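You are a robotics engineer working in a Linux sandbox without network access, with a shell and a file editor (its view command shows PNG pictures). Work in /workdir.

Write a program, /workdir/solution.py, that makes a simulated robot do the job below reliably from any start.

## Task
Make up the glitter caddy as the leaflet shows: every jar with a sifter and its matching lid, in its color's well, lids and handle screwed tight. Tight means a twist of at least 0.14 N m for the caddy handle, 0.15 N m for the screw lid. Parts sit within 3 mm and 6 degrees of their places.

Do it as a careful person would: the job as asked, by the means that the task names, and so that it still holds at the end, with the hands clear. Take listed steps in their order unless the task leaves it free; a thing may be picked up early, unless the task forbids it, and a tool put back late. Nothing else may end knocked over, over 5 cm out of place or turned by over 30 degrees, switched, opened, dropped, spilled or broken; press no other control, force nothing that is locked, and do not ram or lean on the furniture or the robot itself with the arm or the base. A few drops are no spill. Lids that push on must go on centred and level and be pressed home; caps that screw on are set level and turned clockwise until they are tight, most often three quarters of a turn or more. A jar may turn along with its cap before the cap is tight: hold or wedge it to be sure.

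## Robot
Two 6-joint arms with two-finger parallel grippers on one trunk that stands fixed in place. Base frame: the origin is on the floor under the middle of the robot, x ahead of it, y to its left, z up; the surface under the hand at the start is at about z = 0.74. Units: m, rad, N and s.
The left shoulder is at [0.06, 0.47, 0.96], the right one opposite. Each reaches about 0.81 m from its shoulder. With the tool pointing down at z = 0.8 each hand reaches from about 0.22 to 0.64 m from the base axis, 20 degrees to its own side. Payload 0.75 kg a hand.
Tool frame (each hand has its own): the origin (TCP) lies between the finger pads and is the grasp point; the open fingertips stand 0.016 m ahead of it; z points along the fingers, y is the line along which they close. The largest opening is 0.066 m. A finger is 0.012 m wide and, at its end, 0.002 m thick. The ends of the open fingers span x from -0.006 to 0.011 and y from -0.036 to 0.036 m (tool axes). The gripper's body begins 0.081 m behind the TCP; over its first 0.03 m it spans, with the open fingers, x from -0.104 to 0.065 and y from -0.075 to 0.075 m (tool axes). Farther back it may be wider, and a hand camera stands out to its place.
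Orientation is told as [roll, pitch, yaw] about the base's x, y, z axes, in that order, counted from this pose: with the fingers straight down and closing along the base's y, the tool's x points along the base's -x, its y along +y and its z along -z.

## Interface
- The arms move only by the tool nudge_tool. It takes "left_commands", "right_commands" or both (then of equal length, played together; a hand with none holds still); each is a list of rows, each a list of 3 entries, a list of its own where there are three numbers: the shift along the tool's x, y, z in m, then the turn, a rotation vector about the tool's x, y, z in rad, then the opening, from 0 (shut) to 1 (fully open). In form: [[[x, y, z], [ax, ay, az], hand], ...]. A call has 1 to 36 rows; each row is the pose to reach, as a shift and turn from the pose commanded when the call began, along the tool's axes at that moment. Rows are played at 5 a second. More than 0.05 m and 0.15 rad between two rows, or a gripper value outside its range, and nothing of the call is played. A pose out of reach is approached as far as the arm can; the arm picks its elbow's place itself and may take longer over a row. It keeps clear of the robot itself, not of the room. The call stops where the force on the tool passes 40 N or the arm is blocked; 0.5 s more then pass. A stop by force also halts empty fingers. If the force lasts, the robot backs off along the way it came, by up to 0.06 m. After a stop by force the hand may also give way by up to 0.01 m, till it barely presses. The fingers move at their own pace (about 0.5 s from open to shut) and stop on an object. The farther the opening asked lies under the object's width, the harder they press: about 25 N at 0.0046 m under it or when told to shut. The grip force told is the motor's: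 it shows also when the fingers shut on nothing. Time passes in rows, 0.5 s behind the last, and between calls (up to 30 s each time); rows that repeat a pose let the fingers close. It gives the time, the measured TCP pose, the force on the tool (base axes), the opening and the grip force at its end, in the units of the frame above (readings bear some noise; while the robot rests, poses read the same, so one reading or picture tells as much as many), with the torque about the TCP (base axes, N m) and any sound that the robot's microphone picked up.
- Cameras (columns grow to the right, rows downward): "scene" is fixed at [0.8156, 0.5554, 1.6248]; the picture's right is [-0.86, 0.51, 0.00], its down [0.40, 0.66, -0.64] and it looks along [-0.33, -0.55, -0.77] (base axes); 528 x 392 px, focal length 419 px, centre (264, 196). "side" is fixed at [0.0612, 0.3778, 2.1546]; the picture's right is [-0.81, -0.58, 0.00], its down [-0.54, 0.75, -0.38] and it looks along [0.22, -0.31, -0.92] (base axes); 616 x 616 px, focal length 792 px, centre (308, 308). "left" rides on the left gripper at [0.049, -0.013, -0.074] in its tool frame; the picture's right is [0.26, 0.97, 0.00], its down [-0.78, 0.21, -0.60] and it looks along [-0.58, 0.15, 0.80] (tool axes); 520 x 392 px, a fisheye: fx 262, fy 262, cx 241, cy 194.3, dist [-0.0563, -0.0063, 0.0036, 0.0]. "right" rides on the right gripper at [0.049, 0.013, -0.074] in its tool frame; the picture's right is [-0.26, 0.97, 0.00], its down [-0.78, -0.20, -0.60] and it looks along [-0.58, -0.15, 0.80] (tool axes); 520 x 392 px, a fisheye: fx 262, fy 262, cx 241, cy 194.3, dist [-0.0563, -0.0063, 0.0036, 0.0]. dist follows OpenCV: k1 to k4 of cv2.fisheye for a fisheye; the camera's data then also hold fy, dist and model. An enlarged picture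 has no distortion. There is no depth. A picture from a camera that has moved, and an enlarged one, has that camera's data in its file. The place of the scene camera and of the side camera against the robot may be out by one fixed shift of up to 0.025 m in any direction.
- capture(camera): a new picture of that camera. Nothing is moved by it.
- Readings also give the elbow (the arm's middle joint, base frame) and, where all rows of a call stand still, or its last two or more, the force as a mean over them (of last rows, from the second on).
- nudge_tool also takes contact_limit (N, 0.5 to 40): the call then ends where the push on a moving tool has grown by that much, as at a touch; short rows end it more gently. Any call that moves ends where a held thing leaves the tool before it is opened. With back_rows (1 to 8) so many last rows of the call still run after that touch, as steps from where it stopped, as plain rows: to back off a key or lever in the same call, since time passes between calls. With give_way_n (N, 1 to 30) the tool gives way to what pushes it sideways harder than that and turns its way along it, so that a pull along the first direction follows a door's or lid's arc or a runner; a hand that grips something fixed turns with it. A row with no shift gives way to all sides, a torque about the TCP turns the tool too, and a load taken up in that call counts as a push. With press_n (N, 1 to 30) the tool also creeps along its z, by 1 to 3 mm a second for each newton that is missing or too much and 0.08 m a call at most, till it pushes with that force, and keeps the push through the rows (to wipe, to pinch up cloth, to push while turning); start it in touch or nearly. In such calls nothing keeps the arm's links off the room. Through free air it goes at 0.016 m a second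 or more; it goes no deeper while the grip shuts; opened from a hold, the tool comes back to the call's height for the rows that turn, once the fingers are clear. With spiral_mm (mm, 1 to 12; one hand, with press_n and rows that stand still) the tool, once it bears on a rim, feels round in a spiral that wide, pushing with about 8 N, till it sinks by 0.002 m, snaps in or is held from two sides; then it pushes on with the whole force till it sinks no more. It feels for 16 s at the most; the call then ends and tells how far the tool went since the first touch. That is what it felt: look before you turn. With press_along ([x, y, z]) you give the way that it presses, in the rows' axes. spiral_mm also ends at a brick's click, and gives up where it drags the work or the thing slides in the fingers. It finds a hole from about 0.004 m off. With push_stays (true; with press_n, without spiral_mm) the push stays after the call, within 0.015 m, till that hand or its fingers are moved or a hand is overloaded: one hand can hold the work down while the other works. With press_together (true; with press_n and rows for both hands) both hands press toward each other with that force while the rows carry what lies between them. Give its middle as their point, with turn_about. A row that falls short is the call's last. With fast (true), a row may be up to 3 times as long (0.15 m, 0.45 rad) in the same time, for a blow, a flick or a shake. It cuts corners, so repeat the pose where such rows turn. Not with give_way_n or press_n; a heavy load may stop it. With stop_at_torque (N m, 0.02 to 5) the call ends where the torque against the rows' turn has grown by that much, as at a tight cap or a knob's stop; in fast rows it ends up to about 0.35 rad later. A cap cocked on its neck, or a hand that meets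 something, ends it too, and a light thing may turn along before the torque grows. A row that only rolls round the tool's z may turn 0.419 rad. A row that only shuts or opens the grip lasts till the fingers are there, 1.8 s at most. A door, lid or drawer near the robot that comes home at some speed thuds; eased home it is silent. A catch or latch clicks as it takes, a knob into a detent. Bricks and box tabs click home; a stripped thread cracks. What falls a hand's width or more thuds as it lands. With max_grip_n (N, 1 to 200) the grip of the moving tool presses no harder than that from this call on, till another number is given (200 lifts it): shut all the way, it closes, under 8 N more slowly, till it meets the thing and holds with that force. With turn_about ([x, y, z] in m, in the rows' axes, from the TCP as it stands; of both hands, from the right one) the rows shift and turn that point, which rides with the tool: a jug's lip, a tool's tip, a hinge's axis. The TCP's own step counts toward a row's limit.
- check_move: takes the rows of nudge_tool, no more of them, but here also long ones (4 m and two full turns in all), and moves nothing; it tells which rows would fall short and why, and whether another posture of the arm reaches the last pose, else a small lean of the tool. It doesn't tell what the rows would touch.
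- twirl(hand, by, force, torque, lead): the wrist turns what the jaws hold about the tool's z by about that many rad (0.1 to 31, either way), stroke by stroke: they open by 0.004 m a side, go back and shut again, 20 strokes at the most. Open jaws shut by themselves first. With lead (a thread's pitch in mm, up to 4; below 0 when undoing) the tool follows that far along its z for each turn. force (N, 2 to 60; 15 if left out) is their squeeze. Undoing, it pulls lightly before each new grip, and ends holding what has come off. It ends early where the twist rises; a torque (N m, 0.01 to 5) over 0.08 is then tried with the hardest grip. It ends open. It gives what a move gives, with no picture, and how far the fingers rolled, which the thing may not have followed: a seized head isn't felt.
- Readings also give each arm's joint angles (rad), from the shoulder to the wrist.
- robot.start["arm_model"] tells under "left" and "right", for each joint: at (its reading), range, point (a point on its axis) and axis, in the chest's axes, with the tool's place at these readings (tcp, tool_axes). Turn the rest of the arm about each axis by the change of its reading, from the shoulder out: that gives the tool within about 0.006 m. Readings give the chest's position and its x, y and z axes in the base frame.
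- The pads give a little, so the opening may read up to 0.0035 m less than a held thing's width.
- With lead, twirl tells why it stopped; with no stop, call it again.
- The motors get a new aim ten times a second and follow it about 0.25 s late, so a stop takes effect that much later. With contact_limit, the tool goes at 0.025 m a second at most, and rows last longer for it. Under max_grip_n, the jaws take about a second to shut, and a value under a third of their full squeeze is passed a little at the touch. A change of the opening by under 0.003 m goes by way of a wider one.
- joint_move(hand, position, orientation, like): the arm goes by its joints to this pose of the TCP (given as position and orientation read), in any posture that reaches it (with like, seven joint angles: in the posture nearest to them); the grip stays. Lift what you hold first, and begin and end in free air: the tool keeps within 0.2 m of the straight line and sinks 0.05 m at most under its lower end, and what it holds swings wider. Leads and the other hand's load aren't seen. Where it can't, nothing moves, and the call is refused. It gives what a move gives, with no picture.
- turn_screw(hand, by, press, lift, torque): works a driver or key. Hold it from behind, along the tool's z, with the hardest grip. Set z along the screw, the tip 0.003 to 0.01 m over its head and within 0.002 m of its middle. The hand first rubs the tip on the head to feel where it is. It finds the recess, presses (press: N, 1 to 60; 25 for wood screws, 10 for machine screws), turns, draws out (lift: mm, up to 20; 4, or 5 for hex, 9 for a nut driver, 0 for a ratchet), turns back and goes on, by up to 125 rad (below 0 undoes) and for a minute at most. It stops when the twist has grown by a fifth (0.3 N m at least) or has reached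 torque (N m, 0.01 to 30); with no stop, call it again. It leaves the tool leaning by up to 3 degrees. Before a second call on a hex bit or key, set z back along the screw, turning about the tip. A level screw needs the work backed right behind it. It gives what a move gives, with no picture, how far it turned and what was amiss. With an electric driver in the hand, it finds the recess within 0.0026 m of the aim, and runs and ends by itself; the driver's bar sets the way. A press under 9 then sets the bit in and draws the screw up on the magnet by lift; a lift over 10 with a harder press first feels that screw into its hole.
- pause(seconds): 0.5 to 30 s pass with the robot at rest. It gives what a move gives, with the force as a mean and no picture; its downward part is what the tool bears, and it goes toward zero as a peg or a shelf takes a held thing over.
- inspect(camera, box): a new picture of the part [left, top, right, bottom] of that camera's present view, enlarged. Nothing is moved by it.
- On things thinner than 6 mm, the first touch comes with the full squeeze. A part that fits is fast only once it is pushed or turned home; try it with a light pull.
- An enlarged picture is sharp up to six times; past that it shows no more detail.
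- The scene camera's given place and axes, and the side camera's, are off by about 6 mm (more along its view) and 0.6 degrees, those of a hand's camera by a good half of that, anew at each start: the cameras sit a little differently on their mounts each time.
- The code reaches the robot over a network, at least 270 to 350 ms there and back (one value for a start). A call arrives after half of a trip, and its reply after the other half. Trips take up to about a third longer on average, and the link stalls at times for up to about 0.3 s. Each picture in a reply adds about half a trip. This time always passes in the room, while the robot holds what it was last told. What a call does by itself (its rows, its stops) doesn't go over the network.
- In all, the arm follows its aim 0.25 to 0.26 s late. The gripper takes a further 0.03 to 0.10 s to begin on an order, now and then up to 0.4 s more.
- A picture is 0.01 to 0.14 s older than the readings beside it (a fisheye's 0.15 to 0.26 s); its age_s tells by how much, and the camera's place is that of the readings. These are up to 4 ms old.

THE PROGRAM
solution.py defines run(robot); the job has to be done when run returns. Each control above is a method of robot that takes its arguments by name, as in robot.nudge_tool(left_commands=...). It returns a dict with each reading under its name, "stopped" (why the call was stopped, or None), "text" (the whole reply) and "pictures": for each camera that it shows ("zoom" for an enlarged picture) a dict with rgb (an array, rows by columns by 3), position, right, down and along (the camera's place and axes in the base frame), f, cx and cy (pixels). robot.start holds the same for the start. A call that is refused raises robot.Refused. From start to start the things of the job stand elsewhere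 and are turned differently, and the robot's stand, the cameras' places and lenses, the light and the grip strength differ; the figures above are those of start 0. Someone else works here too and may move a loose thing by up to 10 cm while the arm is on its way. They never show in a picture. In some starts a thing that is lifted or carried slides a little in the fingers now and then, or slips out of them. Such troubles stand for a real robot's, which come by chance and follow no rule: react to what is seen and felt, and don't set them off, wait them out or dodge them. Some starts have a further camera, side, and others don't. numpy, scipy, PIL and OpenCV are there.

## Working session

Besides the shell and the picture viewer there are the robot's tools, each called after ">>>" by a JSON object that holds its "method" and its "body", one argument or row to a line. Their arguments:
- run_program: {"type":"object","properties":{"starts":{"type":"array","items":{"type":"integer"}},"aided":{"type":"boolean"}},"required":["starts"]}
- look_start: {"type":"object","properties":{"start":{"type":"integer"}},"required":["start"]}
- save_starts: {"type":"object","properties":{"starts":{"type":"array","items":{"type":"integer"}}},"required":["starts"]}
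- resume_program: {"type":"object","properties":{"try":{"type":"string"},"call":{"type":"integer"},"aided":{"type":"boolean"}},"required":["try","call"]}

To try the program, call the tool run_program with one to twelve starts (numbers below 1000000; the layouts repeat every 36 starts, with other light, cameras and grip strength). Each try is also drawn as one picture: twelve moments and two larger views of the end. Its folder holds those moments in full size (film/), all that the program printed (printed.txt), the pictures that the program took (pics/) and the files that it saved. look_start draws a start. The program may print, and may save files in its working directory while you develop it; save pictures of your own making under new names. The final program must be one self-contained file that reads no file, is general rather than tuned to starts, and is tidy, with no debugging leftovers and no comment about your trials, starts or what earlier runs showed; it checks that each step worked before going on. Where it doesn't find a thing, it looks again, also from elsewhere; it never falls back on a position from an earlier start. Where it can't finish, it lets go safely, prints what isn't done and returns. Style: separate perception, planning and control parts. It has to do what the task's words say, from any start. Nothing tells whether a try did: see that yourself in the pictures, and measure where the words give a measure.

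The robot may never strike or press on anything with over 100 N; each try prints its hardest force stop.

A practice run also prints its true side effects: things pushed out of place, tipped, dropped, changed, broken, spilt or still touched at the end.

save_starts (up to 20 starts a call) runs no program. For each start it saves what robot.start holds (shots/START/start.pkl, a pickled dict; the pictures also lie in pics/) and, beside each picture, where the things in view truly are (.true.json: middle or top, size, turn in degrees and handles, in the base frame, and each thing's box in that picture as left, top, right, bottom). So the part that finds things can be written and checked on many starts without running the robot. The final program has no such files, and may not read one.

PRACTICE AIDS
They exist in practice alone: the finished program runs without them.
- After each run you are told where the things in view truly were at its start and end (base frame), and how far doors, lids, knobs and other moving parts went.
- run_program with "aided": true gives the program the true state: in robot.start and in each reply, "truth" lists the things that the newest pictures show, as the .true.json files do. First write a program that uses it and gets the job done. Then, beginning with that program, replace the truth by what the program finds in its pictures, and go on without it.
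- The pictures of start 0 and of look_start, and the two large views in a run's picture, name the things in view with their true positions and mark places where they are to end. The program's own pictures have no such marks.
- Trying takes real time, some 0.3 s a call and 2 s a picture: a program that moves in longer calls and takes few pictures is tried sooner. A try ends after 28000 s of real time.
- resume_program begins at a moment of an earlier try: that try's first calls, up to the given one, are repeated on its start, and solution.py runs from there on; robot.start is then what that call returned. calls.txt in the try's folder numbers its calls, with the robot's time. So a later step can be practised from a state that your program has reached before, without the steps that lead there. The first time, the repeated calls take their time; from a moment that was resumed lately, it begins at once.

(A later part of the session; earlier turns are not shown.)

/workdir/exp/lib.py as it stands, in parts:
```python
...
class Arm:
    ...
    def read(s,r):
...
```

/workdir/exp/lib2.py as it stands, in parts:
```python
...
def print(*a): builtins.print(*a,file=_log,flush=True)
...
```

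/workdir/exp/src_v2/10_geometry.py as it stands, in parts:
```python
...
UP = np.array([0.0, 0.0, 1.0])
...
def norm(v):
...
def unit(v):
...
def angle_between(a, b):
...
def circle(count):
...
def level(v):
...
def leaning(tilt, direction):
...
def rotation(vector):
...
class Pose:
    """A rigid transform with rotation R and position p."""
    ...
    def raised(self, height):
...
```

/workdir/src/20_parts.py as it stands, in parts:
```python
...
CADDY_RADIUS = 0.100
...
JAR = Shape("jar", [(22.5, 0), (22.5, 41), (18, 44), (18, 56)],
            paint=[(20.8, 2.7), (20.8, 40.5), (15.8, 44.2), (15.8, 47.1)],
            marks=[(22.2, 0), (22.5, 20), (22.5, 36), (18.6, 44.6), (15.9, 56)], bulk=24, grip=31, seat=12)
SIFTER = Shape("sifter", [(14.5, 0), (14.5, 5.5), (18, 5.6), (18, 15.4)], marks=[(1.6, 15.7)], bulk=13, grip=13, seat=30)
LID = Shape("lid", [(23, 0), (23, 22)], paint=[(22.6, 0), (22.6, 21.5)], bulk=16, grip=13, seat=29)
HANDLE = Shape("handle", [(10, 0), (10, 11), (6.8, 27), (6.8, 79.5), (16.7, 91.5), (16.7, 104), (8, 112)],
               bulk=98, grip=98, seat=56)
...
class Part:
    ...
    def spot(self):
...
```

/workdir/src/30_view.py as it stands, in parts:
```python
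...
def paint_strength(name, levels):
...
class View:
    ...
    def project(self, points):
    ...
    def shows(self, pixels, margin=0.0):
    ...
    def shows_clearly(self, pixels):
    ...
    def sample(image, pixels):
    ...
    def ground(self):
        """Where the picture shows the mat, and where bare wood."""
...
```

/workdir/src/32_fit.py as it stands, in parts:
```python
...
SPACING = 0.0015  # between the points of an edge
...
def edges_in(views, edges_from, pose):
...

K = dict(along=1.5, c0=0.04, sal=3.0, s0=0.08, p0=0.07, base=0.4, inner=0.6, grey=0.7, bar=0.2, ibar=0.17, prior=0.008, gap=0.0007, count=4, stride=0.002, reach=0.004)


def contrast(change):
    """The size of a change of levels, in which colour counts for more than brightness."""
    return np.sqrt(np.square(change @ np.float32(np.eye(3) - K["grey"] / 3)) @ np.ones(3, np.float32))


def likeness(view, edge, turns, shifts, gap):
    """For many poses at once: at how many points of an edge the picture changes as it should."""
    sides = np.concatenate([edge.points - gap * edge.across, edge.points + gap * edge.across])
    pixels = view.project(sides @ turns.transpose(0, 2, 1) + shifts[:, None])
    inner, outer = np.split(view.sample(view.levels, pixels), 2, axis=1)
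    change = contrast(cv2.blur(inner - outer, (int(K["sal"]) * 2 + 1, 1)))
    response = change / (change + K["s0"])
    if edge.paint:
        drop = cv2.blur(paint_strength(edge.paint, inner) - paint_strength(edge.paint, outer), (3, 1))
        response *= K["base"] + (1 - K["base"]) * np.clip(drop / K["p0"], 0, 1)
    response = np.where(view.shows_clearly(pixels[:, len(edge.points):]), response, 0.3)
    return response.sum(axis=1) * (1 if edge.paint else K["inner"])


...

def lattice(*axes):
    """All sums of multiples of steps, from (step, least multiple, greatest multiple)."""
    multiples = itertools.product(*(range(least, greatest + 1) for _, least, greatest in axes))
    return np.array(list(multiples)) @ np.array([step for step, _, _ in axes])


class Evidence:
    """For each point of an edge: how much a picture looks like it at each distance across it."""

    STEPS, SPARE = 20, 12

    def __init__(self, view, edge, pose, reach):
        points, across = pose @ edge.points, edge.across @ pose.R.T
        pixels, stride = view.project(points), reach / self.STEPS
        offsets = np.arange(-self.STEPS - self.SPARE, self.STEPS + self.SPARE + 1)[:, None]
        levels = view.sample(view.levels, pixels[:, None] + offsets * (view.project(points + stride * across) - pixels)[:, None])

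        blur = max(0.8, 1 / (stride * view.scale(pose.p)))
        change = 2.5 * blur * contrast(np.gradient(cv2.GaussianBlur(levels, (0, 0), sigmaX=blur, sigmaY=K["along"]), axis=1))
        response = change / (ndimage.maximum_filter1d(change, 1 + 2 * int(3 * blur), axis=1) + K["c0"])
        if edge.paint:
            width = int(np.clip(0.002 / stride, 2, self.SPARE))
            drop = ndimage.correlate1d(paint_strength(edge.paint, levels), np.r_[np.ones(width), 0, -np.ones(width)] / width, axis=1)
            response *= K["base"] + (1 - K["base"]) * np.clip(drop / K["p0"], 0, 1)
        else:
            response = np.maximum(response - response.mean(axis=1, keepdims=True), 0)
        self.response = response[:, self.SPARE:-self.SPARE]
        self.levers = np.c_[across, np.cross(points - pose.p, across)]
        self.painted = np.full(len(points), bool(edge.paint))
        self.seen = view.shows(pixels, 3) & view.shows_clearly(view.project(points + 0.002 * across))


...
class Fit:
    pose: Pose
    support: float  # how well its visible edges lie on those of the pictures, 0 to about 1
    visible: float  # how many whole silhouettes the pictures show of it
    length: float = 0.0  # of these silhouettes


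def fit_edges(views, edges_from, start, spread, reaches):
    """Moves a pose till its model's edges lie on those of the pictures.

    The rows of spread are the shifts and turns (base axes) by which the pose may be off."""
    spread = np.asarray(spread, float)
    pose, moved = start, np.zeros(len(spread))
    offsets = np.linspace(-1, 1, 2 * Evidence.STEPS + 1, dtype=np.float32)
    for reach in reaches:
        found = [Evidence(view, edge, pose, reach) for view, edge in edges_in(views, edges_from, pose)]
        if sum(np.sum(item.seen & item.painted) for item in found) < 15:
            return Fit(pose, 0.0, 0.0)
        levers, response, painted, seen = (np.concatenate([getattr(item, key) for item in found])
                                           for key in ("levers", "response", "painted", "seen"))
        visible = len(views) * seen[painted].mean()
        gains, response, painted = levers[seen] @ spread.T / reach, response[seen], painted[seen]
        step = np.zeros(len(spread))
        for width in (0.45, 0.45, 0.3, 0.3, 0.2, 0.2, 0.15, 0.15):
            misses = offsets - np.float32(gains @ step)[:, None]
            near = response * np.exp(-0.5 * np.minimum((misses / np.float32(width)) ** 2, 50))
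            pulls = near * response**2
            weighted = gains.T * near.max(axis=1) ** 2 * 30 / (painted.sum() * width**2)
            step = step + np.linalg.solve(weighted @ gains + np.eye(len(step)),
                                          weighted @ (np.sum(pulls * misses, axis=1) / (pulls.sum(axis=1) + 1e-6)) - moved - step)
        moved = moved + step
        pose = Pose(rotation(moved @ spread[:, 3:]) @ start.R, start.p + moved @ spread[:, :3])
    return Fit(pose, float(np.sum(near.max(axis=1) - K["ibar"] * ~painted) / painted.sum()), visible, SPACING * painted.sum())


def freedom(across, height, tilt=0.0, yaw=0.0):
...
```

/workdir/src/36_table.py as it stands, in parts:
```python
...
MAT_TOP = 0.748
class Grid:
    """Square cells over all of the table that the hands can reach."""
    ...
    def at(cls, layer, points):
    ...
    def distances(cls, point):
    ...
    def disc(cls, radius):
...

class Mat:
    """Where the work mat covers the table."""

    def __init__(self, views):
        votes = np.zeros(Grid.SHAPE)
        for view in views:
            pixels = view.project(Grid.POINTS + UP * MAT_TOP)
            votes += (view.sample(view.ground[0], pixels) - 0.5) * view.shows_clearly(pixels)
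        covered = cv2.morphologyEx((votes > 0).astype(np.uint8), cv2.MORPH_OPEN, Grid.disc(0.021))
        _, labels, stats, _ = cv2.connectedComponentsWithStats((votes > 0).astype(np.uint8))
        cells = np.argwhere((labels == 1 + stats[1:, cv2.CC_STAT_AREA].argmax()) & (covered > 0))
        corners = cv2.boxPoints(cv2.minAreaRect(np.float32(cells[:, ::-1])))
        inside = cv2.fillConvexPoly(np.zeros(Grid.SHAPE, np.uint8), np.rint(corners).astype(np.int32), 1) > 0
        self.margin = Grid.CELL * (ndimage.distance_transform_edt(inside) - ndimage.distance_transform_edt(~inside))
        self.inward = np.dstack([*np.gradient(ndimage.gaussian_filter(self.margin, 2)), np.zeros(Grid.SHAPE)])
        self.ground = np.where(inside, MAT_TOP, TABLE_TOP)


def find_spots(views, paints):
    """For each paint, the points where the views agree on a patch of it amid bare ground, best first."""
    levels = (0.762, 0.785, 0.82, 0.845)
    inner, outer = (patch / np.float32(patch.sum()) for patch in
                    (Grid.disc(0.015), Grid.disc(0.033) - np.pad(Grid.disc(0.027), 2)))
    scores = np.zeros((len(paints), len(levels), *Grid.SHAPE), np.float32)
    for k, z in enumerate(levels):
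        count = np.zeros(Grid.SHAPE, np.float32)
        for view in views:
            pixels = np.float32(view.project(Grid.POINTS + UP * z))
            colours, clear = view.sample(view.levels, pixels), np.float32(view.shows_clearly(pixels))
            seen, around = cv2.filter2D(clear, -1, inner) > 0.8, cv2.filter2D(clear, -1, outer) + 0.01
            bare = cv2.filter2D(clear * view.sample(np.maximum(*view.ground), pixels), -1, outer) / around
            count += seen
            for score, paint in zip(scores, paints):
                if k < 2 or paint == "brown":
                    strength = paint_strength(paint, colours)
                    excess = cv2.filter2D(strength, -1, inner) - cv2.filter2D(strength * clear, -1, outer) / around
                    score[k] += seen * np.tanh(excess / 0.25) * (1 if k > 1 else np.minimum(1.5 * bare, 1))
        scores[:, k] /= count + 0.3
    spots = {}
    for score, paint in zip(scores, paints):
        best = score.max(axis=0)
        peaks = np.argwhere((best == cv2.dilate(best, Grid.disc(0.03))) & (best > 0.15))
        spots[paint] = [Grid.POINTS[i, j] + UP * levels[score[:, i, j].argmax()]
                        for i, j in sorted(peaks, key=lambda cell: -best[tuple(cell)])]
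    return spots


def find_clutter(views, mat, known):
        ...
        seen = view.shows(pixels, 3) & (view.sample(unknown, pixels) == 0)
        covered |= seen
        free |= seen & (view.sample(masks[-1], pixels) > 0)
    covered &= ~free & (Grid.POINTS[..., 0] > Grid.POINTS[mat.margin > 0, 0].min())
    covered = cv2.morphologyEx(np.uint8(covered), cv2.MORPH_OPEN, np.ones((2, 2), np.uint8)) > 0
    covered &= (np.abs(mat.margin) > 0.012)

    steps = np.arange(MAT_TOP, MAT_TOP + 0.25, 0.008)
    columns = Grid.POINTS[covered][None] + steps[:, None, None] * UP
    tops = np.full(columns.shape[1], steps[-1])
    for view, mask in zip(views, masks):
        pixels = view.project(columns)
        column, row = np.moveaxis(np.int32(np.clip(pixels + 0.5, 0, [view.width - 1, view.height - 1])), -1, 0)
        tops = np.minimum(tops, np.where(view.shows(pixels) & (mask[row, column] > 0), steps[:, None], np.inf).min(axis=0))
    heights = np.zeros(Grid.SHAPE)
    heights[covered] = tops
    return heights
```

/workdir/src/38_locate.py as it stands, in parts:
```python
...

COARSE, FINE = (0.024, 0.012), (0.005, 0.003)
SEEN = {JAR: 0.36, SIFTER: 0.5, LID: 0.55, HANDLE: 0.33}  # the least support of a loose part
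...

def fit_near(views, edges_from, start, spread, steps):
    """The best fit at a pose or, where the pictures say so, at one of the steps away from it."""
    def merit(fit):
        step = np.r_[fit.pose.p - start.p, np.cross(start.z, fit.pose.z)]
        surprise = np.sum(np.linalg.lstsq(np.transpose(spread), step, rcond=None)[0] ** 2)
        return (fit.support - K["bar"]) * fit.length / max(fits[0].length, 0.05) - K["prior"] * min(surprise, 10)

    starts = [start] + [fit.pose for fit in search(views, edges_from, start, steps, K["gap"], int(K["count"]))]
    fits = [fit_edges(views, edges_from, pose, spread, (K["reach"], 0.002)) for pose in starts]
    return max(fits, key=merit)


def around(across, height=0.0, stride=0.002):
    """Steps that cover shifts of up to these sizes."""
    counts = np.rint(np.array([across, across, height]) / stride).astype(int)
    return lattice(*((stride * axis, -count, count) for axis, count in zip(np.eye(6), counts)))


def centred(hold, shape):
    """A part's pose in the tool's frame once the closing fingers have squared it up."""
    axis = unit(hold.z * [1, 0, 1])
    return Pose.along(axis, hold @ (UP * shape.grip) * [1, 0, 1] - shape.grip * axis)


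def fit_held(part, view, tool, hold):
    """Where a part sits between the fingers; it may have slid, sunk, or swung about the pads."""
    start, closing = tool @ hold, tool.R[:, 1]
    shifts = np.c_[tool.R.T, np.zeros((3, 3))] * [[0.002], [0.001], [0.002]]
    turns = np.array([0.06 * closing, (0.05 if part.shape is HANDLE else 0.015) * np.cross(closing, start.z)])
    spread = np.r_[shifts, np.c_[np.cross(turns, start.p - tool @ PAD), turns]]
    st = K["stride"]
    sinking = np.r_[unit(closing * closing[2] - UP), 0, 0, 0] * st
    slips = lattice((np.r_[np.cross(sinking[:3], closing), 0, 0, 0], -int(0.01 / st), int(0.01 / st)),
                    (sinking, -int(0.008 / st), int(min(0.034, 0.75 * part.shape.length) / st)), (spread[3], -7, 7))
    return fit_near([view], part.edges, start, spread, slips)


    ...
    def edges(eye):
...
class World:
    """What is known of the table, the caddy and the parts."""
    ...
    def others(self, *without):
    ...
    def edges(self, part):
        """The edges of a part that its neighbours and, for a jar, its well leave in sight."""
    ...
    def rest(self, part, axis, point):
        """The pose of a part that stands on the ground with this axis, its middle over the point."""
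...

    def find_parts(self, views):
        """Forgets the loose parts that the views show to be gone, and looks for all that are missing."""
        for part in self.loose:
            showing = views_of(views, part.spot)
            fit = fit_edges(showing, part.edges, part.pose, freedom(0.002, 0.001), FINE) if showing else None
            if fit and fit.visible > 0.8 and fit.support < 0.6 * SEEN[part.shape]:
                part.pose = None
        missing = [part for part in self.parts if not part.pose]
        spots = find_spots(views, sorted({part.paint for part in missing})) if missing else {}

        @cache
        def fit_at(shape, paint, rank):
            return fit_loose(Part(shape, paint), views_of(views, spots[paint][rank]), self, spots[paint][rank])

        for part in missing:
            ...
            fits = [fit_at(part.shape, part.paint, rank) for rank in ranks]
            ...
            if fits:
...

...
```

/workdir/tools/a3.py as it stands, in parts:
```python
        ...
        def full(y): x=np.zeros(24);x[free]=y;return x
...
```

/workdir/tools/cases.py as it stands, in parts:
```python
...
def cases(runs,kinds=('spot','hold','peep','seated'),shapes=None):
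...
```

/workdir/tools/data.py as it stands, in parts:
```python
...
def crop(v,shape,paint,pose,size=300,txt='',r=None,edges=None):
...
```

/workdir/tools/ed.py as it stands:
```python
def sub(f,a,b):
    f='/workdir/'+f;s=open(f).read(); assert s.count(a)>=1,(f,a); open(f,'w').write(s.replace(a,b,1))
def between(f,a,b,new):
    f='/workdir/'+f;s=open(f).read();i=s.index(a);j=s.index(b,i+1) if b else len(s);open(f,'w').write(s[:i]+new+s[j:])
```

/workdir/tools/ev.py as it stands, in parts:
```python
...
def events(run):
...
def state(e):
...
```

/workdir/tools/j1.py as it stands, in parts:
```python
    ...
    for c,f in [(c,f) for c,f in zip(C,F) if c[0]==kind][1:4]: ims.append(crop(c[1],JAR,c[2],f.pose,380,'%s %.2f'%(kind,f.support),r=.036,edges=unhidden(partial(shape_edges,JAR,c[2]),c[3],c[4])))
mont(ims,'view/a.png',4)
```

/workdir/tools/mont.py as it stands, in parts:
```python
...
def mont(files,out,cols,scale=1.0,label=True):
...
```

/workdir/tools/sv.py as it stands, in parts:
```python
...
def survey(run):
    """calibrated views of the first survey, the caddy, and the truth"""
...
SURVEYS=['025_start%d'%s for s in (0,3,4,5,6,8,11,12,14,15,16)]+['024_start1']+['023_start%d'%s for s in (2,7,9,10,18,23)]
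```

```bash
cd /workdir && python - <<'EOF'
exec(open('/workdir/tools/ed.py').read())
f='src/32_fit.py'
between(f,'K = dict(','def contrast','')
sub(f,'K["grey"] / 3','0.7 / 3')
between(f,'def likeness(','def lattice(','''def borne_out(drop):
    """What an edge is worth, by how much of its paint ends at it."""
    return 0.4 + 0.6 * np.clip(drop / 0.07, 0, 1)


def likeness(view, edge, turns, shifts, gap):
    """For many poses at once: how much more than by chance the picture changes across an edge."""
    sides = np.concatenate([edge.points - gap * edge.across, edge.points + gap * edge.across])
    pixels = view.project(sides @ turns.transpose(0, 2, 1) + shifts[:, None])
    inner, outer = np.split(view.sample(view.levels, pixels), 2, axis=1)
    change = contrast(cv2.blur(inner - outer, (7, 1)))
    response = change / (change + 0.08)
    if edge.paint:
        response *= borne_out(cv2.blur(paint_strength(edge.paint, inner) - paint_strength(edge.paint, outer), (3, 1)))
    seen = view.shows_clearly(pixels[:, len(edge.points):])
    return np.sum((response - 0.3) * seen, axis=1) * (1.0 if edge.paint else 0.6)


def search(views, edges_from, start, steps, gap, count):
    """The likeliest few of the poses that the steps (shifts and turns in base axes) lead to, with their scores."""
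    turns, shifts = Rotation.from_rotvec(steps[:, 3:]).as_matrix() @ start.R, start.p + steps[:, :3]
    scores, found = np.zeros(len(steps)), []
    for view, edge in edges_in(views, edges_from, start):
        for chunk in np.array_split(np.arange(len(steps)), 1 + len(steps) // 200) if edge.paint or gap < SPACING else ():
            scores[chunk] += likeness(view, edge, turns[chunk], shifts[chunk], gap)
    while len(found) < count and np.isfinite(scores.max()):
        best = scores.argmax()
        found.append((scores[best], Pose(turns[best], shifts[best])))
        scores[np.linalg.norm((steps - steps[best]) * [1, 1, 1, 0.02, 0.02, 0.02], axis=1) < 3.5 * gap] = -np.inf
    return found


''')
sub(f,'''class Evidence:''','''def around(across, height=0.0, stride=0.002):
    """Steps that cover shifts of up to these sizes."""
    counts = np.rint(np.array([across, across, height]) / stride).astype(int)
    return lattice(*((stride * axis, -count, count) for axis, count in zip(np.eye(6), counts)))


class Evidence:''')
sub(f,'sigmaY=K["along"]','sigmaY=1.5');sub(f,'K["c0"]','0.04');sub(f,'K["base"] + (1 - K["base"]) * np.clip(drop / K["p0"], 0, 1)','borne_out(drop)');sub(f,'K["ibar"]','0.17')
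f='src/38_locate.py'
between(f,'def around(','def centred(','')
sub(f,'K["bar"]','0.2');sub(f,'K["prior"]','0.008');sub(f,'K["gap"], int(K["count"])','0.0006, 4');sub(f,'K["reach"]','0.0035')
between(f,'    st = K["stride"]','    return fit_near([view], part.edges, start, spread, slips)','''    sinking = 0.002 * unit(closing * closing[2] - UP)
    slips = lattice((np.r_[np.cross(sinking, closing), 0, 0, 0], -5, 5), (spread[3], -7, 7),
                    (np.r_[sinking, 0, 0, 0], -4, int(min(0.034, 0.75 * part.shape.length) / 0.002)))
''')
between(f,'COARSE, FINE','def fit_near(','''SEEN = 0.42  # the least support of a part that is there
PLAIN = {JAR: 0.75, SIFTER: 0.78, LID: 0.78, HANDLE: 0.62}  # with this much, nothing else is tried
HELD = 0.28  # the least support of a part in the fingers' shade


def views_of(views, spot):
    """The sharpest few of the views that show a spot."""
    ring = spot + 0.012 * circle(6)
    showing = [view for view in views if view.shows_clearly(view.project(ring)).mean() > 0.6]
    return sorted(showing, key=lambda view: norm(view.pose.p - spot) / view.f)[:4]


def fit_loose(part, views, world, spot):
    """The pose of a loose part near a spot: upright, tilted on the mat's edge, or any other way up."""
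    shape, best = part.shape, Fit(Pose(p=spot), 0.0, 0.0)
    rise = 0.028 * world.over_caddy(spot)

    def best_of(axes, count, tilt):
        starts = [world.rest(part, axis, spot - shape.bulk * axis).raised(1.2 * rise) for axis in axes]
        rough = [search(views, part.edges, start, around(0.016, rise + 0.004, 0.004), 0.002, 1)[0] for start in starts]
        return max((fit_edges(views, part.edges, pose, freedom(0.005, 0.003, tilt, tilt), (0.007, 0.005, 0.003))
                    for _, pose in sorted(rough, key=lambda entry: -entry[0])[:count]), key=lambda fit: fit.worth)

    for tilts, count in (((), 1), ((0.25, 0.55), 4), ((0.9, 1.55, 2.7), 6)) if views else ():
        axes = [leaning(tilt, way) for tilt in tilts for way in circle(round(20 * math.sin(tilt)) + 2)] or [UP]
        fit = best_of(axes + [-UP] * (count > 4), count, 0.15 * bool(tilts))
        if fit.worth > best.worth + 0.06 * abs(best.worth):
            best = fit
        on_edge = -shape.radius - 0.008 < Grid.at(world.mat.margin, best.pose.p) < 0.008
        if best.support > PLAIN[shape] and (tilts or not on_edge):
            break
    return best


''')
sub('src/32_fit.py','''    length: float = 0.0  # of these silhouettes
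''','''    length: float = 0.0  # of these silhouettes

    @property
    def worth(self):
        return (self.support - 0.2) * math.sqrt(self.length)
''')
between(f,'    def find_parts(',None,'''    def over_caddy(self, point):
        return norm(level(point - self.caddy.p)) < CADDY_RADIUS

    def find_parts(self, views):
        """Forgets the loose parts that the views show to be gone, and looks for all that are missing."""
        for part in self.loose:
            fit = fit_edges(views_of(views, part.spot), self.edges(part), part.pose, freedom(0.002, 0.001), (0.005, 0.003))
            if fit.visible > 0.8 and fit.support < 0.7 * SEEN:
                part.pose = None
        missing = [part for part in self.parts if not part.pose]
        spots = find_spots(views, sorted({part.paint for part in missing}), self.caddy.p) if missing else {}

        @cache
        def fit_at(shape, paint, rank):
            return fit_loose(Part(shape, paint), views_of(views, spots[paint][rank]), self, spots[paint][rank])

        for on_caddy, plainly in ((False, True), (False, False), (True, False)):
            for part in (part for part in missing if not part.pose):
                ranks = [rank for rank, spot in enumerate(spots[part.paint])
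                         if self.over_caddy(spot) == on_caddy and self._vacant(part, spot)]
                fits = (fit_at(part.shape, part.paint, rank) for rank in ranks[:5 if part.shape is SIFTER else 3])
                fits = (fit for fit in fits if fit.support > (PLAIN[part.shape] if plainly else SEEN + 0.1 * on_caddy)
                        and fit.visible > 0.9 and self._vacant(part, fit.pose.p))
                fit = next(fits, None) if plainly else max(fits, key=lambda fit: fit.worth, default=None)
                part.pose = fit and fit.pose

    def _vacant(self, part, point):
        """Whether a part can be at this point: in the open, and not where another is known to be."""
        in_the_open = Grid.at(self.mat.openness, point) > (0.1 if part.shape is HANDLE else 0.3) or self.over_caddy(point)
        return (in_the_open and all(norm(level(point - other.spot)) > 0.028 for other in self.loose)
                and all(norm(point - other.pose.p) > 0.014 for other in self.others() if other.placed))


''')
f='src/36_table.py'
between(f,'class Mat:','        covered = ','''class Mat:
    """Where the work mat covers the table, and how much bare ground there is around each cell."""

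    def __init__(self, views):
        votes, bare = np.zeros((2, *Grid.SHAPE))
        for view in views:
            pixels = view.project(Grid.POINTS + UP * MAT_TOP)
            clear = view.shows_clearly(pixels)
            votes += (view.sample(view.ground[0], pixels) - 0.5) * clear
            bare += (view.sample(np.maximum(*view.ground), pixels) - 0.4) * clear
        self.openness = cv2.filter2D(np.float32(bare > 0), -1, Grid.disc(0.05) / Grid.disc(0.05).sum())
''')
between(f,'def find_spots(','    spots = {}','''def find_spots(views, paints, caddy):
    """For each paint, the points where the views agree on a patch of it, amid bare ground or on the caddy; best first."""
    levels, on_caddy = (0.762, 0.785, 0.82, 0.845), Grid.distances(caddy) < CADDY_RADIUS + 0.03
    inner, outer = (patch / np.float32(patch.sum()) for patch in
                    (Grid.disc(0.015), Grid.disc(0.033) - np.pad(Grid.disc(0.027), 2)))
    scores = np.zeros((len(paints), len(levels), *Grid.SHAPE), np.float32)
    for k, z in enumerate(levels):
        count = np.zeros(Grid.SHAPE, np.float32)
        for view in views:
            pixels = np.float32(view.project(Grid.POINTS + UP * z))
            colours, clear = view.sample(view.levels, pixels), np.float32(view.shows_clearly(pixels))
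            seen, ring = cv2.filter2D(clear, -1, inner) > 0.8, cv2.filter2D(clear, -1, outer) + 0.01
            bare = np.minimum(1.5 * cv2.filter2D(clear * view.sample(np.maximum(*view.ground), pixels), -1, outer) / ring, 1)
            count += seen
            for score, paint in zip(scores, paints):
                strength = paint_strength(paint, colours)
                excess = cv2.filter2D(strength, -1, inner) - cv2.filter2D(strength * clear, -1, outer) / ring
                score[k] += seen * np.tanh(excess / 0.25) * np.maximum(on_caddy, bare if k < 2 else paint == "brown")
        scores[:, k] /= count + 0.3
''')
sub(f,'(best > 0.15)','(best > 0.1)')
between(f,'    columns = Grid.POINTS[covered]','    heights = np.zeros','''    feet = Grid.POINTS[covered]
    tops = np.full(len(feet), steps[-1])
    for (view, mask), z in itertools.product(zip(views, masks), steps):
        pixels = view.project(feet + UP * z)
        column, row = np.int32(np.clip(pixels + 0.5, 0, [view.width - 1, view.height - 1])).T
        tops[view.shows(pixels) & (mask[row, column] > 0) & (tops > z)] = z
''')
EOF
cat > tools/bs.py <<'EOF'
"""survey benchmark"""
exec(open('/workdir/tools/sv.py').read())
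cv2.setNumThreads(1)
_fl=fit_loose;LOG=[]
def fit_loose(part,views,world,spot):
    f=_fl(part,views,world,spot);LOG.append((part,f));return f
def one(run):
    V,caddy,T=survey(run);W=World();W.caddy=caddy;t=time.process_time();W.mat=Mat(V);LOG.clear();W.find_parts(V);t=time.process_time()-t
    b=[o for o in T if 'base' in o['name']][0];R0=rotation([0,0,np.radians(b['yaw']+90)]);d=level(caddy.p-(np.array(b['centre'])-.0059*R0[:,0]))
    out=[];sup={}
    for p in W.parts:
        if not p.pose: out.append('MISSING %s %s'%(p.paint,p.shape.name));continue
        f=[f for _,f in LOG if f.pose is p.pose][0];sup.setdefault(p.shape.name[0],[]).append(f.support)
        o=min([o for o in T if p.shape.name in o['name']],key=lambda o:norm(o['centre']+d-p.pose.p));e=(o['centre']+d-p.pose.p)*1000;tilt=np.degrees(angle_between(p.pose.z,UP))
        if p.shape is LID and p.paint=='purple' and norm(e)>30: continue
        if norm(e[:2])>3.5 or abs(e[2])>4 or abs(tilt-o['tilt'])>5: out.append('%s %s e%s tilt %.0f/%d s%.2f'%(p.paint,p.shape.name,np.round(e),tilt,o['tilt'],f.support))
    neg=[(round(f.support,2),q.paint,q.shape.name) for q,f in LOG if f.visible>.9 and not any(p.pose and p.shape is q.shape and norm(p.pose.p-f.pose.p)<.03 for p in W.parts)]
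    print(run,'%.0fs'%t,len(LOG),' '.join('%s%.2f-%.2f'%(k,min(v),np.median(v)) for k,v in sup.items()),'neg',sorted(neg)[-1:],*out,flush=True)
    return V,W,T
if len(sys.argv)>1:
    for r in (SURVEYS[int(sys.argv[1])::2] if sys.argv[1].isdigit() else sys.argv[1:]): one(r)
EOF
export OMP_NUM_THREADS=1 OPENBLAS_NUM_THREADS=1
python tools/bs.py 0 > /tmp/a & python tools/bs.py 1 >/tmp/b; wait; cat /tmp/a /tmp/b
```

```text
025_start0 41s 28 l0.82-0.83 j0.65-0.69 s0.63-0.77 h0.64-0.64 neg [(0.44, 'blue', 'jar')] green lid e[-3.  2. -4.] tilt 0/0 s0.84 blue lid e[-3.  2. -3.] tilt 12/0 s0.85 pink jar e[ 5.  3. -8.] tilt 2/0 s0.65 gold jar e[ 2.  0. 10.] tilt 176/0 s0.71 green jar e[ 5.  2. -5.] tilt 0/0 s0.69 blue jar e[8. 8. 5.] tilt 166/17 s0.70 purple jar e[ 4. -0. -6.] tilt 4/0 s0.69 white sifter e[ 3.  2. -8.] tilt 14/0 s0.80 white sifter e[ 7.  1. -6.] tilt 0/0 s0.74 brown handle e[-10.  -2.   7.] tilt 46/38 s0.64
025_start4 40s 31 l0.82-0.87 j0.54-0.65 s0.70-0.74 h0.52-0.52 neg [(0.59, 'purple', 'jar')] gold jar e[ 5. -0. -1.] tilt 0/0 s0.65 green jar e[ 8.  1. -2.] tilt 89/90 s0.54 blue jar e[ 2. -0. 12.] tilt 179/0 s0.73 purple jar e[ 0.  4. 12.] tilt 175/12 s0.57 white sifter e[ 4.  0. -2.] tilt 0/0 s0.70 white sifter e[ 3.  3. -1.] tilt 25/22 s0.73 brown handle e[-4. -1. -0.] tilt 85/86 s0.52
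025_start6 38s 30 l0.81-0.86 j0.46-0.62 s0.73-0.83 h0.68-0.68 neg [(0.49, 'purple', 'lid')] pink lid e[ 6.  0. -0.] tilt 0/0 s0.81 blue lid e[ 5. -0. -2.] tilt 0/0 s0.86 green jar e[-3. -2.  3.] tilt 0/0 s0.62 white sifter e[ 4. -1. -1.] tilt 0/0 s0.85 white sifter e[ 3. -2. -1.] tilt 0/0 s0.88 brown handle e[ 6. -1. -3.] tilt 0/0 s0.68
025_start11 16s 20 l0.84-0.88 j0.75-0.77 s0.74-0.86 h0.65-0.65 neg [(0.44, 'white', 'sifter')] green jar e[-2. -3. -4.] tilt 15/0 s0.77 blue jar e[-4.  1. -1.] tilt 3/0 s0.78 purple jar e[-2. -0. 10.] tilt 177/0 s0.75
025_start14 14s 18 l0.83-0.89 j0.66-0.76 s0.79-0.82 h0.70-0.70 neg [(0.6, 'green', 'lid')] pink jar e[-1. -1.  5.] tilt 0/0 s0.83 gold jar e[-1. -1.  2.] tilt 10/0 s0.66 blue jar e[-0. -2. 13.] tilt 174/0 s0.77 purple jar e[ 0. -1. 10.] tilt 177/0 s0.74
025_start16 39s 28 l0.77-0.88 j0.51-0.68 s0.78-0.84 h0.65-0.65 neg [(0.62, 'gold', 'jar')] pink jar e[ 2.  1. 11.] tilt 173/12 s0.66 gold jar e[ 3.  3. -3.] tilt 0/0 s0.51 green jar e[ 4. -0. -2.] tilt 0/0 s0.71 white sifter e[ 4. -0. -2.] tilt 0/0 s0.78
023_start2 29s 22 l0.83-0.84 j0.57-0.67 s0.79-0.82 h0.54-0.54 neg [(0.57, 'blue', 'lid')] green jar e[ 3.  1. 10.] tilt 177/0 s0.66 blue jar e[ 2.  0. 10.] tilt 178/0 s0.76
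023_start9 24s 22 l0.80-0.86 j0.50-0.71 s0.79-0.82 h0.67-0.67 neg [(0.45, 'green', 'jar')] purple jar e[-3. -4.  4.] tilt 0/0 s0.70
023_start18 26s 28 l0.84-0.87 j0.64-0.71 s0.76-0.85 h0.63-0.63 neg [(0.58, 'blue', 'lid')] pink lid e[ 4. -1. -4.] tilt 0/0 s0.89 gold lid e[ 3.  2. -2.] tilt 0/0 s0.84 green lid e[ 5. -3. -5.] tilt 0/0 s0.86 pink jar e[-5. -2. -4.] tilt 0/0 s0.64 gold jar e[-3. -0. 11.] tilt 178/0 s0.69 blue jar e[-3. -2. 10.] tilt 178/0 s0.71 purple jar e[-1. -5.  3.] tilt 9/0 s0.87 white sifter e[ 5. -0. -2.] tilt 0/0 s0.85 brown handle e[ 4.  1. -2.] tilt 0/0 s0.63
025_start3 44s 31 l0.68-0.86 j0.49-0.71 s0.77-0.84 h0.52-0.52 neg [(0.65, 'purple', 'jar')] blue lid e[ 1.  0. -5.] tilt 0/0 s0.88 pink jar e[ 1.  1. -4.] tilt 0/0 s0.75 gold jar e[ 1. -1. -4.] tilt 80/90 s0.49 green jar e[0. 0. 9.] tilt 178/0 s0.67 purple jar e[6. 2. 6.] tilt 167/18 s0.71 white sifter e[ 0.  1. -5.] tilt 0/0 s0.89 white sifter e[ 0.  1. -5.] tilt 0/0 s0.93 white sifter e[ 0. -1. -4.] tilt 12/0 s0.84 white sifter e[ 1.  0. -5.] tilt 0/0 s0.77
025_start5 28s 26 l0.80-0.86 j0.58-0.74 s0.74-0.82 h0.72-0.72 neg [(0.54, 'green', 'lid')] white sifter e[-0. -1. -2.] tilt 15/0 s0.82 white sifter e[-0. -1. -1.] tilt 0/27 s0.74
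025_start8 35s 26 l0.78-0.82 j0.63-0.67 s0.73-0.86 h0.70-0.70 neg [(0.48, 'green', 'jar')] pink lid e[ 6. -1. -0.] tilt 0/0 s0.84 gold lid e[ 9. -1.  2.] tilt 25/17 s0.90 green lid e[ 4.  1. -2.] tilt 0/0 s0.78 blue lid e[ 9.  1. -2.] tilt 0/0 s0.79 pink jar e[-5.  1. -2.] tilt 0/0 s0.74 green jar e[-3. -3. -3.] tilt 0/0 s0.67 blue jar e[-4.  0. -1.] tilt 0/0 s0.63 purple jar e[-5. -2. -4.] tilt 0/0 s0.65 white sifter e[-7. -0. -1.] tilt 0/0 s0.89 white sifter e[ 3. -2. -3.] tilt 0/0 s0.93 white sifter e[-0. -4. -5.] tilt 0/0 s0.86 white sifter e[ 6.  2. -1.] tilt 0/0 s0.73 white sifter e[ 6. -3.  0.] tilt 0/0 s0.77 brown handle e[ 8. -2. -0.] tilt 0/0 s0.70
025_start12 43s 29 l0.82-0.87 j0.58-0.67 s0.70-0.72 h0.59-0.59 neg [(0.42, 'white', 'sifter')] blue jar e[ 1.  2. -2.] tilt 12/0 s0.59 white sifter e[-3. -3. -2.] tilt 0/0 s0.74 white sifter e[-1.  0. -2.] tilt 10/23 s0.72
025_start15 42s 31 l0.85-0.88 j0.44-0.69 s0.75-0.81 h0.71-0.71 neg [(0.61, 'pink', 'lid')] gold lid e[-3.  2.  2.] tilt 25/19 s0.89 pink jar e[3. 2. 2.] tilt 11/13 s0.75 gold jar e[3. 2. 3.] tilt 12/13 s0.44 green jar e[ 4. -1.  1.] tilt 0/0 s0.73 white sifter e[-1.  2.  2.] tilt 0/20 s0.78 white sifter e[4. 0. 1.] tilt 0/0 s0.75
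024_start1 61s 37 l0.75-0.77 j0.53-0.68 s0.69-0.81 h0.58-0.58 neg [(0.66, 'green', 'jar')] pink jar e[-4. -0.  1.] tilt 18/19 s0.76 gold jar e[-1. -1.  5.] tilt 0/0 s0.53 green jar e[-8. -6.  8.] tilt 162/0 s0.74 white sifter e[-1. -3. -1.] tilt 30/24 s0.87
023_start7 29s 26 l0.80-0.83 j0.62-0.69 s0.46-0.73 h0.69-0.69 neg [(0.55, 'purple', 'jar')] pink lid e[-2.  1. -4.] tilt 0/0 s0.88 gold lid e[-1.  1. -4.] tilt 0/0 s0.80 green lid e[-4.  1. -5.] tilt 3/0 s0.83 green jar e[ 1.  1. -0.] tilt 8/0 s0.69 blue jar e[ 2. -1. 10.] tilt 176/0 s0.76 white sifter e[-3. -0. -4.] tilt 0/0 s0.76 white sifter e[-2. -1. -4.] tilt 0/4 s0.73
023_start10 22s 22 l0.86-0.88 j0.55-0.75 s0.80-0.86 h0.57-0.57 neg [(0.37, 'green', 'jar')] pink lid e[ 4. -1. -4.] tilt 0/0 s0.89 gold lid e[ 4. -2. -4.] tilt 0/0 s0.86 gold jar e[-1. -2.  0.] tilt 7/0 s0.71 green jar e[-3. -4. -0.] tilt 14/15 s0.55 blue jar e[-4. -2.  1.] tilt 0/0 s0.82 white sifter e[-5. -3. -3.] tilt 36/35 s0.82 brown handle e[ 6. -1. -2.] tilt 0/0 s0.57
023_start23 21s 21 l0.78-0.86 j0.68-0.75 s0.79-0.81 h0.63-0.63 neg [(0.5, 'green', 'lid')] pink lid e[-1. -1. -5.] tilt 0/0 s0.90 blue lid e[-1.  2. -4.] tilt 16/13 s0.83 pink jar e[-1. -2.  4.] tilt 0/0 s0.75 gold jar e[ 1. -0. 11.] tilt 176/0 s0.68 green jar e[1. 0. 9.] tilt 178/0 s0.75 blue jar e[ 1. -1. -4.] tilt 2/0 s0.75 purple jar e[-3. -1. 10.] tilt 168/13 s0.69 white sifter e[-0. -0. -4.] tilt 0/0 s0.88 white sifter e[-0. -1. -4.] tilt 0/0 s0.79 white sifter e[ 2.  0. -4.] tilt 0/0 s0.81
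```

```bash
cd /workdir && python - <<'EOF'
exec(open('/workdir/tools/ed.py').read())
f='src/38_locate.py'
between(f,'SEEN = ','HELD = ','''SEEN = {JAR: 0.4, SIFTER: 0.52, LID: 0.6, HANDLE: 0.42}  # the least support of a loose part
PLAIN = {JAR: 0.6, SIFTER: 0.7, LID: 0.74, HANDLE: 0.55}  # with this much, nothing else is tried
''')
between(f,'def fit_loose(','def fit_near(','''def fit_loose(part, views, world, spot):
    """The pose of a loose part near a spot: upright, tilted on the mat's edge, or any other way up."""
    shape, best = part.shape, Fit(Pose(p=spot), 0.0, 0.0)
    rise = 0.028 * world.over_caddy(spot)

    def refined(pose, tilt):
        fit = fit_edges(views, part.edges, pose, freedom(0.005, 0.002, tilt, tilt), (0.007, 0.005, 0.003))
        fit.support -= world.doubt(part, fit.pose)
        return fit

    for tilts, count in (((0.0,), 1), ((0.25, 0.55), 4), ((0.9, 1.55, 2.7, math.pi), 6)) if views else ():
        axes = [leaning(tilt, way) for tilt in tilts for way in circle(1 + round(22 * math.sin(tilt)))]
        starts = [world.rest(part, axis, spot - shape.bulk * axis).raised(1.2 * rise) for axis in axes]
        rough = [search(views, part.edges, start, around(0.016, rise, 0.004), 0.002, 1)[0] for start in starts]
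        fits = [refined(pose, 0.15 * (count > 1)) for _, pose in sorted(rough, key=lambda entry: -entry[0])[:count]]
        best = max([best, *fits], key=lambda fit: fit.worth)
        if best.support > PLAIN[shape] and (count > 1 or not world.on_edge(part, best.pose)):
            break
    return best


''')
sub(f,'''    def over_caddy(''','''    def on_edge(self, part, pose):
        return -part.shape.radius - 0.01 < Grid.at(self.mat.margin, pose.p) < 0.008

    def doubt(self, part, pose):
        """How much speaks against a part resting at this pose, in terms of support."""
        skin = pose @ part.shape.skin(0.005)
        gap = np.min(skin[:, 2] - Grid.at(self.mat.ground, skin))
        afloat = max(-gap, 0.0 if self.over_caddy(pose.p) else gap)
        overhanging = 0.004 - part.shape.body[0, 0] < Grid.at(self.mat.margin, pose.p) < -0.003
        unsteady = overhanging if pose.z[2] > 0.9999 else not self.on_edge(part, pose)
        return 20 * max(0.0, afloat - 0.005) + 0.04 * unsteady + 0.06 * (pose.z[2] < -0.5)

    def over_caddy(''')
between(f,'        for on_caddy, plainly in','    def _vacant(','''        for part, on_caddy in itertools.product(missing, (False, True)):
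            ranks = [rank for rank, spot in enumerate(spots[part.paint])
                     if not part.pose and self.over_caddy(spot) == on_caddy and self._vacant(part, spot)]
            fits = []
            for rank in ranks[:5 if part.shape is SIFTER else 3]:
                fit = fit_at(part.shape, part.paint, rank)
                if fit.support > SEEN[part.shape] + 0.08 * on_caddy and fit.visible > 0.9 and self._vacant(part, fit.pose.p):
                    fits.append(fit)
                    if fit.support > PLAIN[part.shape]:
                        break
            if fits:
                part.pose = max(fits, key=lambda fit: fit.worth).pose

''')
between('tools/bs.py',"    b=[o for o","    out=[]",'''    A,B=[],[]
    for p in W.loose:
        c=[np.array(o['centre']) for o in T if p.shape.name in o['name'] and norm(o['centre']-p.pose.p)<.025]
        if c and p.shape is not HANDLE: A.append(c[0]);B.append(p.pose.p)
    A,B=np.array(A),np.array(B);a,b=A-A.mean(0),B-B.mean(0);R=rotation(UP*math.atan2(np.sum(np.cross(a,b)[:,2]),np.sum(a[:,:2]*b[:,:2])));G=Pose(R,level(B.mean(0)-R@A.mean(0)))
    T=[dict(o,centre=G@np.array(o['centre'])) for o in T];d=0
''')
sub('tools/bs.py','abs(e[2])>4','abs(e[2])>6')
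EOF
export OMP_NUM_THREADS=1 OPENBLAS_NUM_THREADS=1
python tools/bs.py 0 > /tmp/a & python tools/bs.py 1 >/tmp/b; wait; cat /tmp/a /tmp/b
```

```text
025_start0 9s 20 l0.81-0.82 j0.57-0.64 s0.62-0.71 h0.58-0.58 neg [(np.float64(0.36), 'white', 'sifter')] blue lid e[-2. -1. -0.] tilt 10/0 s0.82 pink jar e[-0. -0. -6.] tilt 5/0 s0.57
025_start4 15s 22 l0.82-0.87 j0.50-0.65 s0.70-0.74 h0.44-0.44 neg [(np.float64(0.48), 'blue', 'lid')] purple jar e[ 1. -1.  1.] tilt 6/12 s0.61 white sifter e[ 0.  1. -0.] tilt 16/22 s0.74
025_start6 11s 20 l0.82-0.86 j0.43-0.62 s0.74-0.83 h0.67-0.67 neg [(np.float64(0.45), 'purple', 'lid')] gold jar e[ 3. -4. -4.] tilt 13/0 s0.43
025_start11 6s 16 l0.84-0.88 j0.66-0.74 s0.72-0.86 h0.65-0.65 neg [] blue jar e[-0.  1. -2.] tilt 7/0 s0.79
025_start14 7s 18 l0.83-0.89 j0.60-0.75 s0.78-0.82 h0.68-0.68 neg [(np.float64(0.59), 'green', 'lid')]
025_start16 9s 18 l0.75-0.87 j0.54-0.68 s0.77-0.84 h0.64-0.64 neg [(np.float64(0.46), 'blue', 'lid')] white sifter e[-0.  0. -3.] tilt 9/4 s0.89
023_start2 13s 21 l0.82-0.83 j0.53-0.67 s0.78-0.82 h0.54-0.54 neg [(np.float64(0.54), 'blue', 'lid')]
023_start9 8s 17 l0.79-0.86 j0.51-0.69 s0.79-0.82 h0.67-0.67 neg []
023_start18 6s 17 l0.84-0.88 j0.63-0.66 s0.76-0.85 h0.63-0.63 neg [(np.float64(0.52), 'blue', 'lid')]
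025_start3 13s 20 l0.68-0.86 j0.45-0.65 s0.74-0.81 h0.51-0.51 neg [(np.float64(0.47), 'purple', 'lid')]
025_start5 9s 18 l0.80-0.87 j0.58-0.74 s0.75-0.81 h0.71-0.71 neg [(np.float64(0.49), 'green', 'lid')] white sifter e[ 0.  0. -1.] tilt 16/27 s0.75
025_start8 5s 16 l0.78-0.82 j0.62-0.64 s0.73-0.81 h0.70-0.70 neg [] gold lid e[ 1.  1. -1.] tilt 24/17 s0.87
025_start12 14s 22 l0.82-0.87 j0.53-0.66 s0.65-0.72 h0.58-0.58 neg [(np.float64(0.38), 'white', 'sifter')] gold lid e[ 0. -1. -2.] tilt 17/11 s0.82 green jar e[ 3. -1.  0.] tilt 4/19 s0.61 blue jar e[-1.  2. -4.] tilt 11/0 s0.53 white sifter e[ 0.  0. -2.] tilt 9/0 s0.76 white sifter e[-0. -1. -4.] tilt 40/23 s0.65
025_start15 10s 20 l0.85-0.88 j0.44-0.69 s0.75-0.81 h0.71-0.71 neg [(np.float64(0.6), 'pink', 'lid')] white sifter e[0. 1. 1.] tilt 11/20 s0.81 white sifter e[-0.  0.  1.] tilt 15/23 s0.89
024_start1 7s 16 l0.75-0.77 j0.54-0.63 s0.68-0.80 h0.58-0.58 neg [] white sifter e[ 0. -1. -1.] tilt 30/24 s0.87
023_start7 34s 27 l0.76-0.80 j0.60-0.65 s0.69-0.72 h0.68-0.68 neg [(np.float64(0.46), 'white', 'sifter')] green lid e[-1.  1. -5.] tilt 8/0 s0.76 MISSING white sifter
023_start10 13s 20 l0.84-0.88 j0.55-0.75 s0.80-0.85 h0.57-0.57 neg [(np.float64(0.32), 'green', 'jar')] gold jar e[ 1.  0. -3.] tilt 6/0 s0.67
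023_start23 10s 18 l0.78-0.86 j0.59-0.69 s0.77-0.80 h0.59-0.59 neg [(np.float64(0.48), 'green', 'lid')]
```

```bash
cd /workdir && python - <<'EOF'
exec(open('/workdir/tools/bs.py').read())
V,W,T=one('023_start7');ims=[]
p=[o['centre'] for o in T if o['name']=='sifter' and norm(o['centre'][:2]-[.626,.097])<.03][0];print(p,Grid.at(W.mat.openness,p),Grid.at(W.mat.margin,p),[(f.pose.p,f.support,f.visible) for q,f in LOG if norm(f.pose.p-p)<.04])
for v in views_of(V,p): ims.append(crop(v,SIFTER,'white',Pose(p=p),300,'%.2f'%fit_edges([v],W.sifters[0].edges,Pose(p=p),freedom(.004,.002),(.005,.003)).support,r=.06))
ims+=[0*ims[0]]*(5-len(ims))
for run in ('025_start6','025_start15'):
    V,W,T=one(run);j=W.jars[1];o=[crop(v,JAR,'gold',j.pose,300,'%.2f'%fit_edges([v],j.edges,j.pose,freedom(.004,.002),(.005,.003)).support,r=.05,edges=lambda e:j.edges(e)[:1]) for v in views_of(V,j.spot)];ims+=o+[0*o[0]]*(5-len(o))
mont(ims,'view/a.png',5)
EOF
```

```text
023_start7 35s 27 l0.76-0.80 j0.60-0.65 s0.69-0.72 h0.68-0.68 neg [(np.float64(0.46), 'white', 'sifter')] green lid e[-1.  1. -5.] tilt 8/0 s0.76 MISSING white sifter
[0.63 0.1  0.76] 0.8522848 0.042 [(array([0.63, 0.1 , 0.76]), np.float64(0.4625310823884512), np.float64(4.0))]
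025_start6 11s 20 l0.82-0.86 j0.43-0.62 s0.74-0.83 h0.67-0.67 neg [(np.float64(0.45), 'purple', 'lid')] gold jar e[ 3. -4. -4.] tilt 13/0 s0.43
025_start15 10s 20 l0.85-0.88 j0.44-0.69 s0.75-0.81 h0.71-0.71 neg [(np.float64(0.6), 'pink', 'lid')] white sifter e[0. 1. 1.] tilt 11/20 s0.81 white sifter e[-0.  0.  1.] tilt 15/23 s0.89
```

View /workdir/view/a.png

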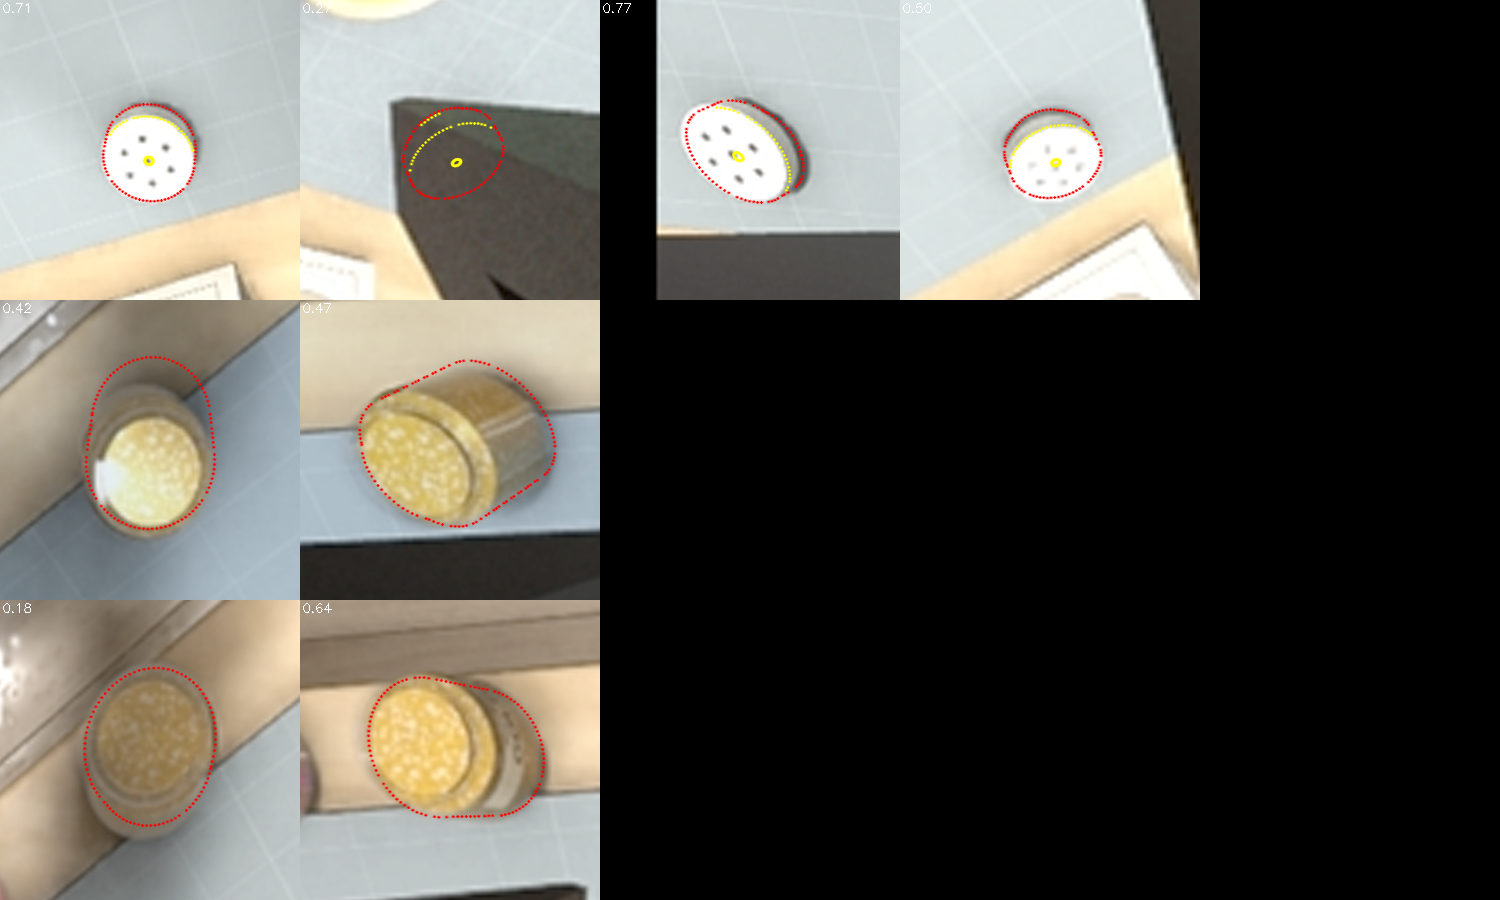

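```bash
cd /workdir && cat > /tmp/p.py <<'EOF'
exec(open('/workdir/tools/cases.py').read())
def finger(gap,side):
    z=np.array([16.5,-38,-55]);lo=np.array([-5,-22,-26]);hi=np.array([8,24,27]);th=np.array([2.5,22,22])
    return np.concatenate([np.c_[x,side*(gap*500+d*th),z] for x in(lo,hi) for d in(0,1)])/1000
ims=[]
for run,ns in (('023_start7',(13,15,37,253,256,333)),('023_start18',(535,541,544)),('023_start23',(170,176,193))):
    for e in events(run):
        if e['n'] in ns:
            v,W=state(e);im=(255*(bgr(v)/255)**.6).astype(np.uint8)
            for s in(-1,1):
                P=P_(e['tool'])@finger(e['gap'],s);cv2.polylines(im,[cv2.convexHull(np.int32(np.clip(v.project(P),-1e5,1e5)))],True,(0,0,255))
            ims.append(cv2.resize(im,(380,380),interpolation=cv2.INTER_AREA))
mont(ims,'view/a.png',4)
EOF
python /tmp/p.py
```

```text
(no output)
```

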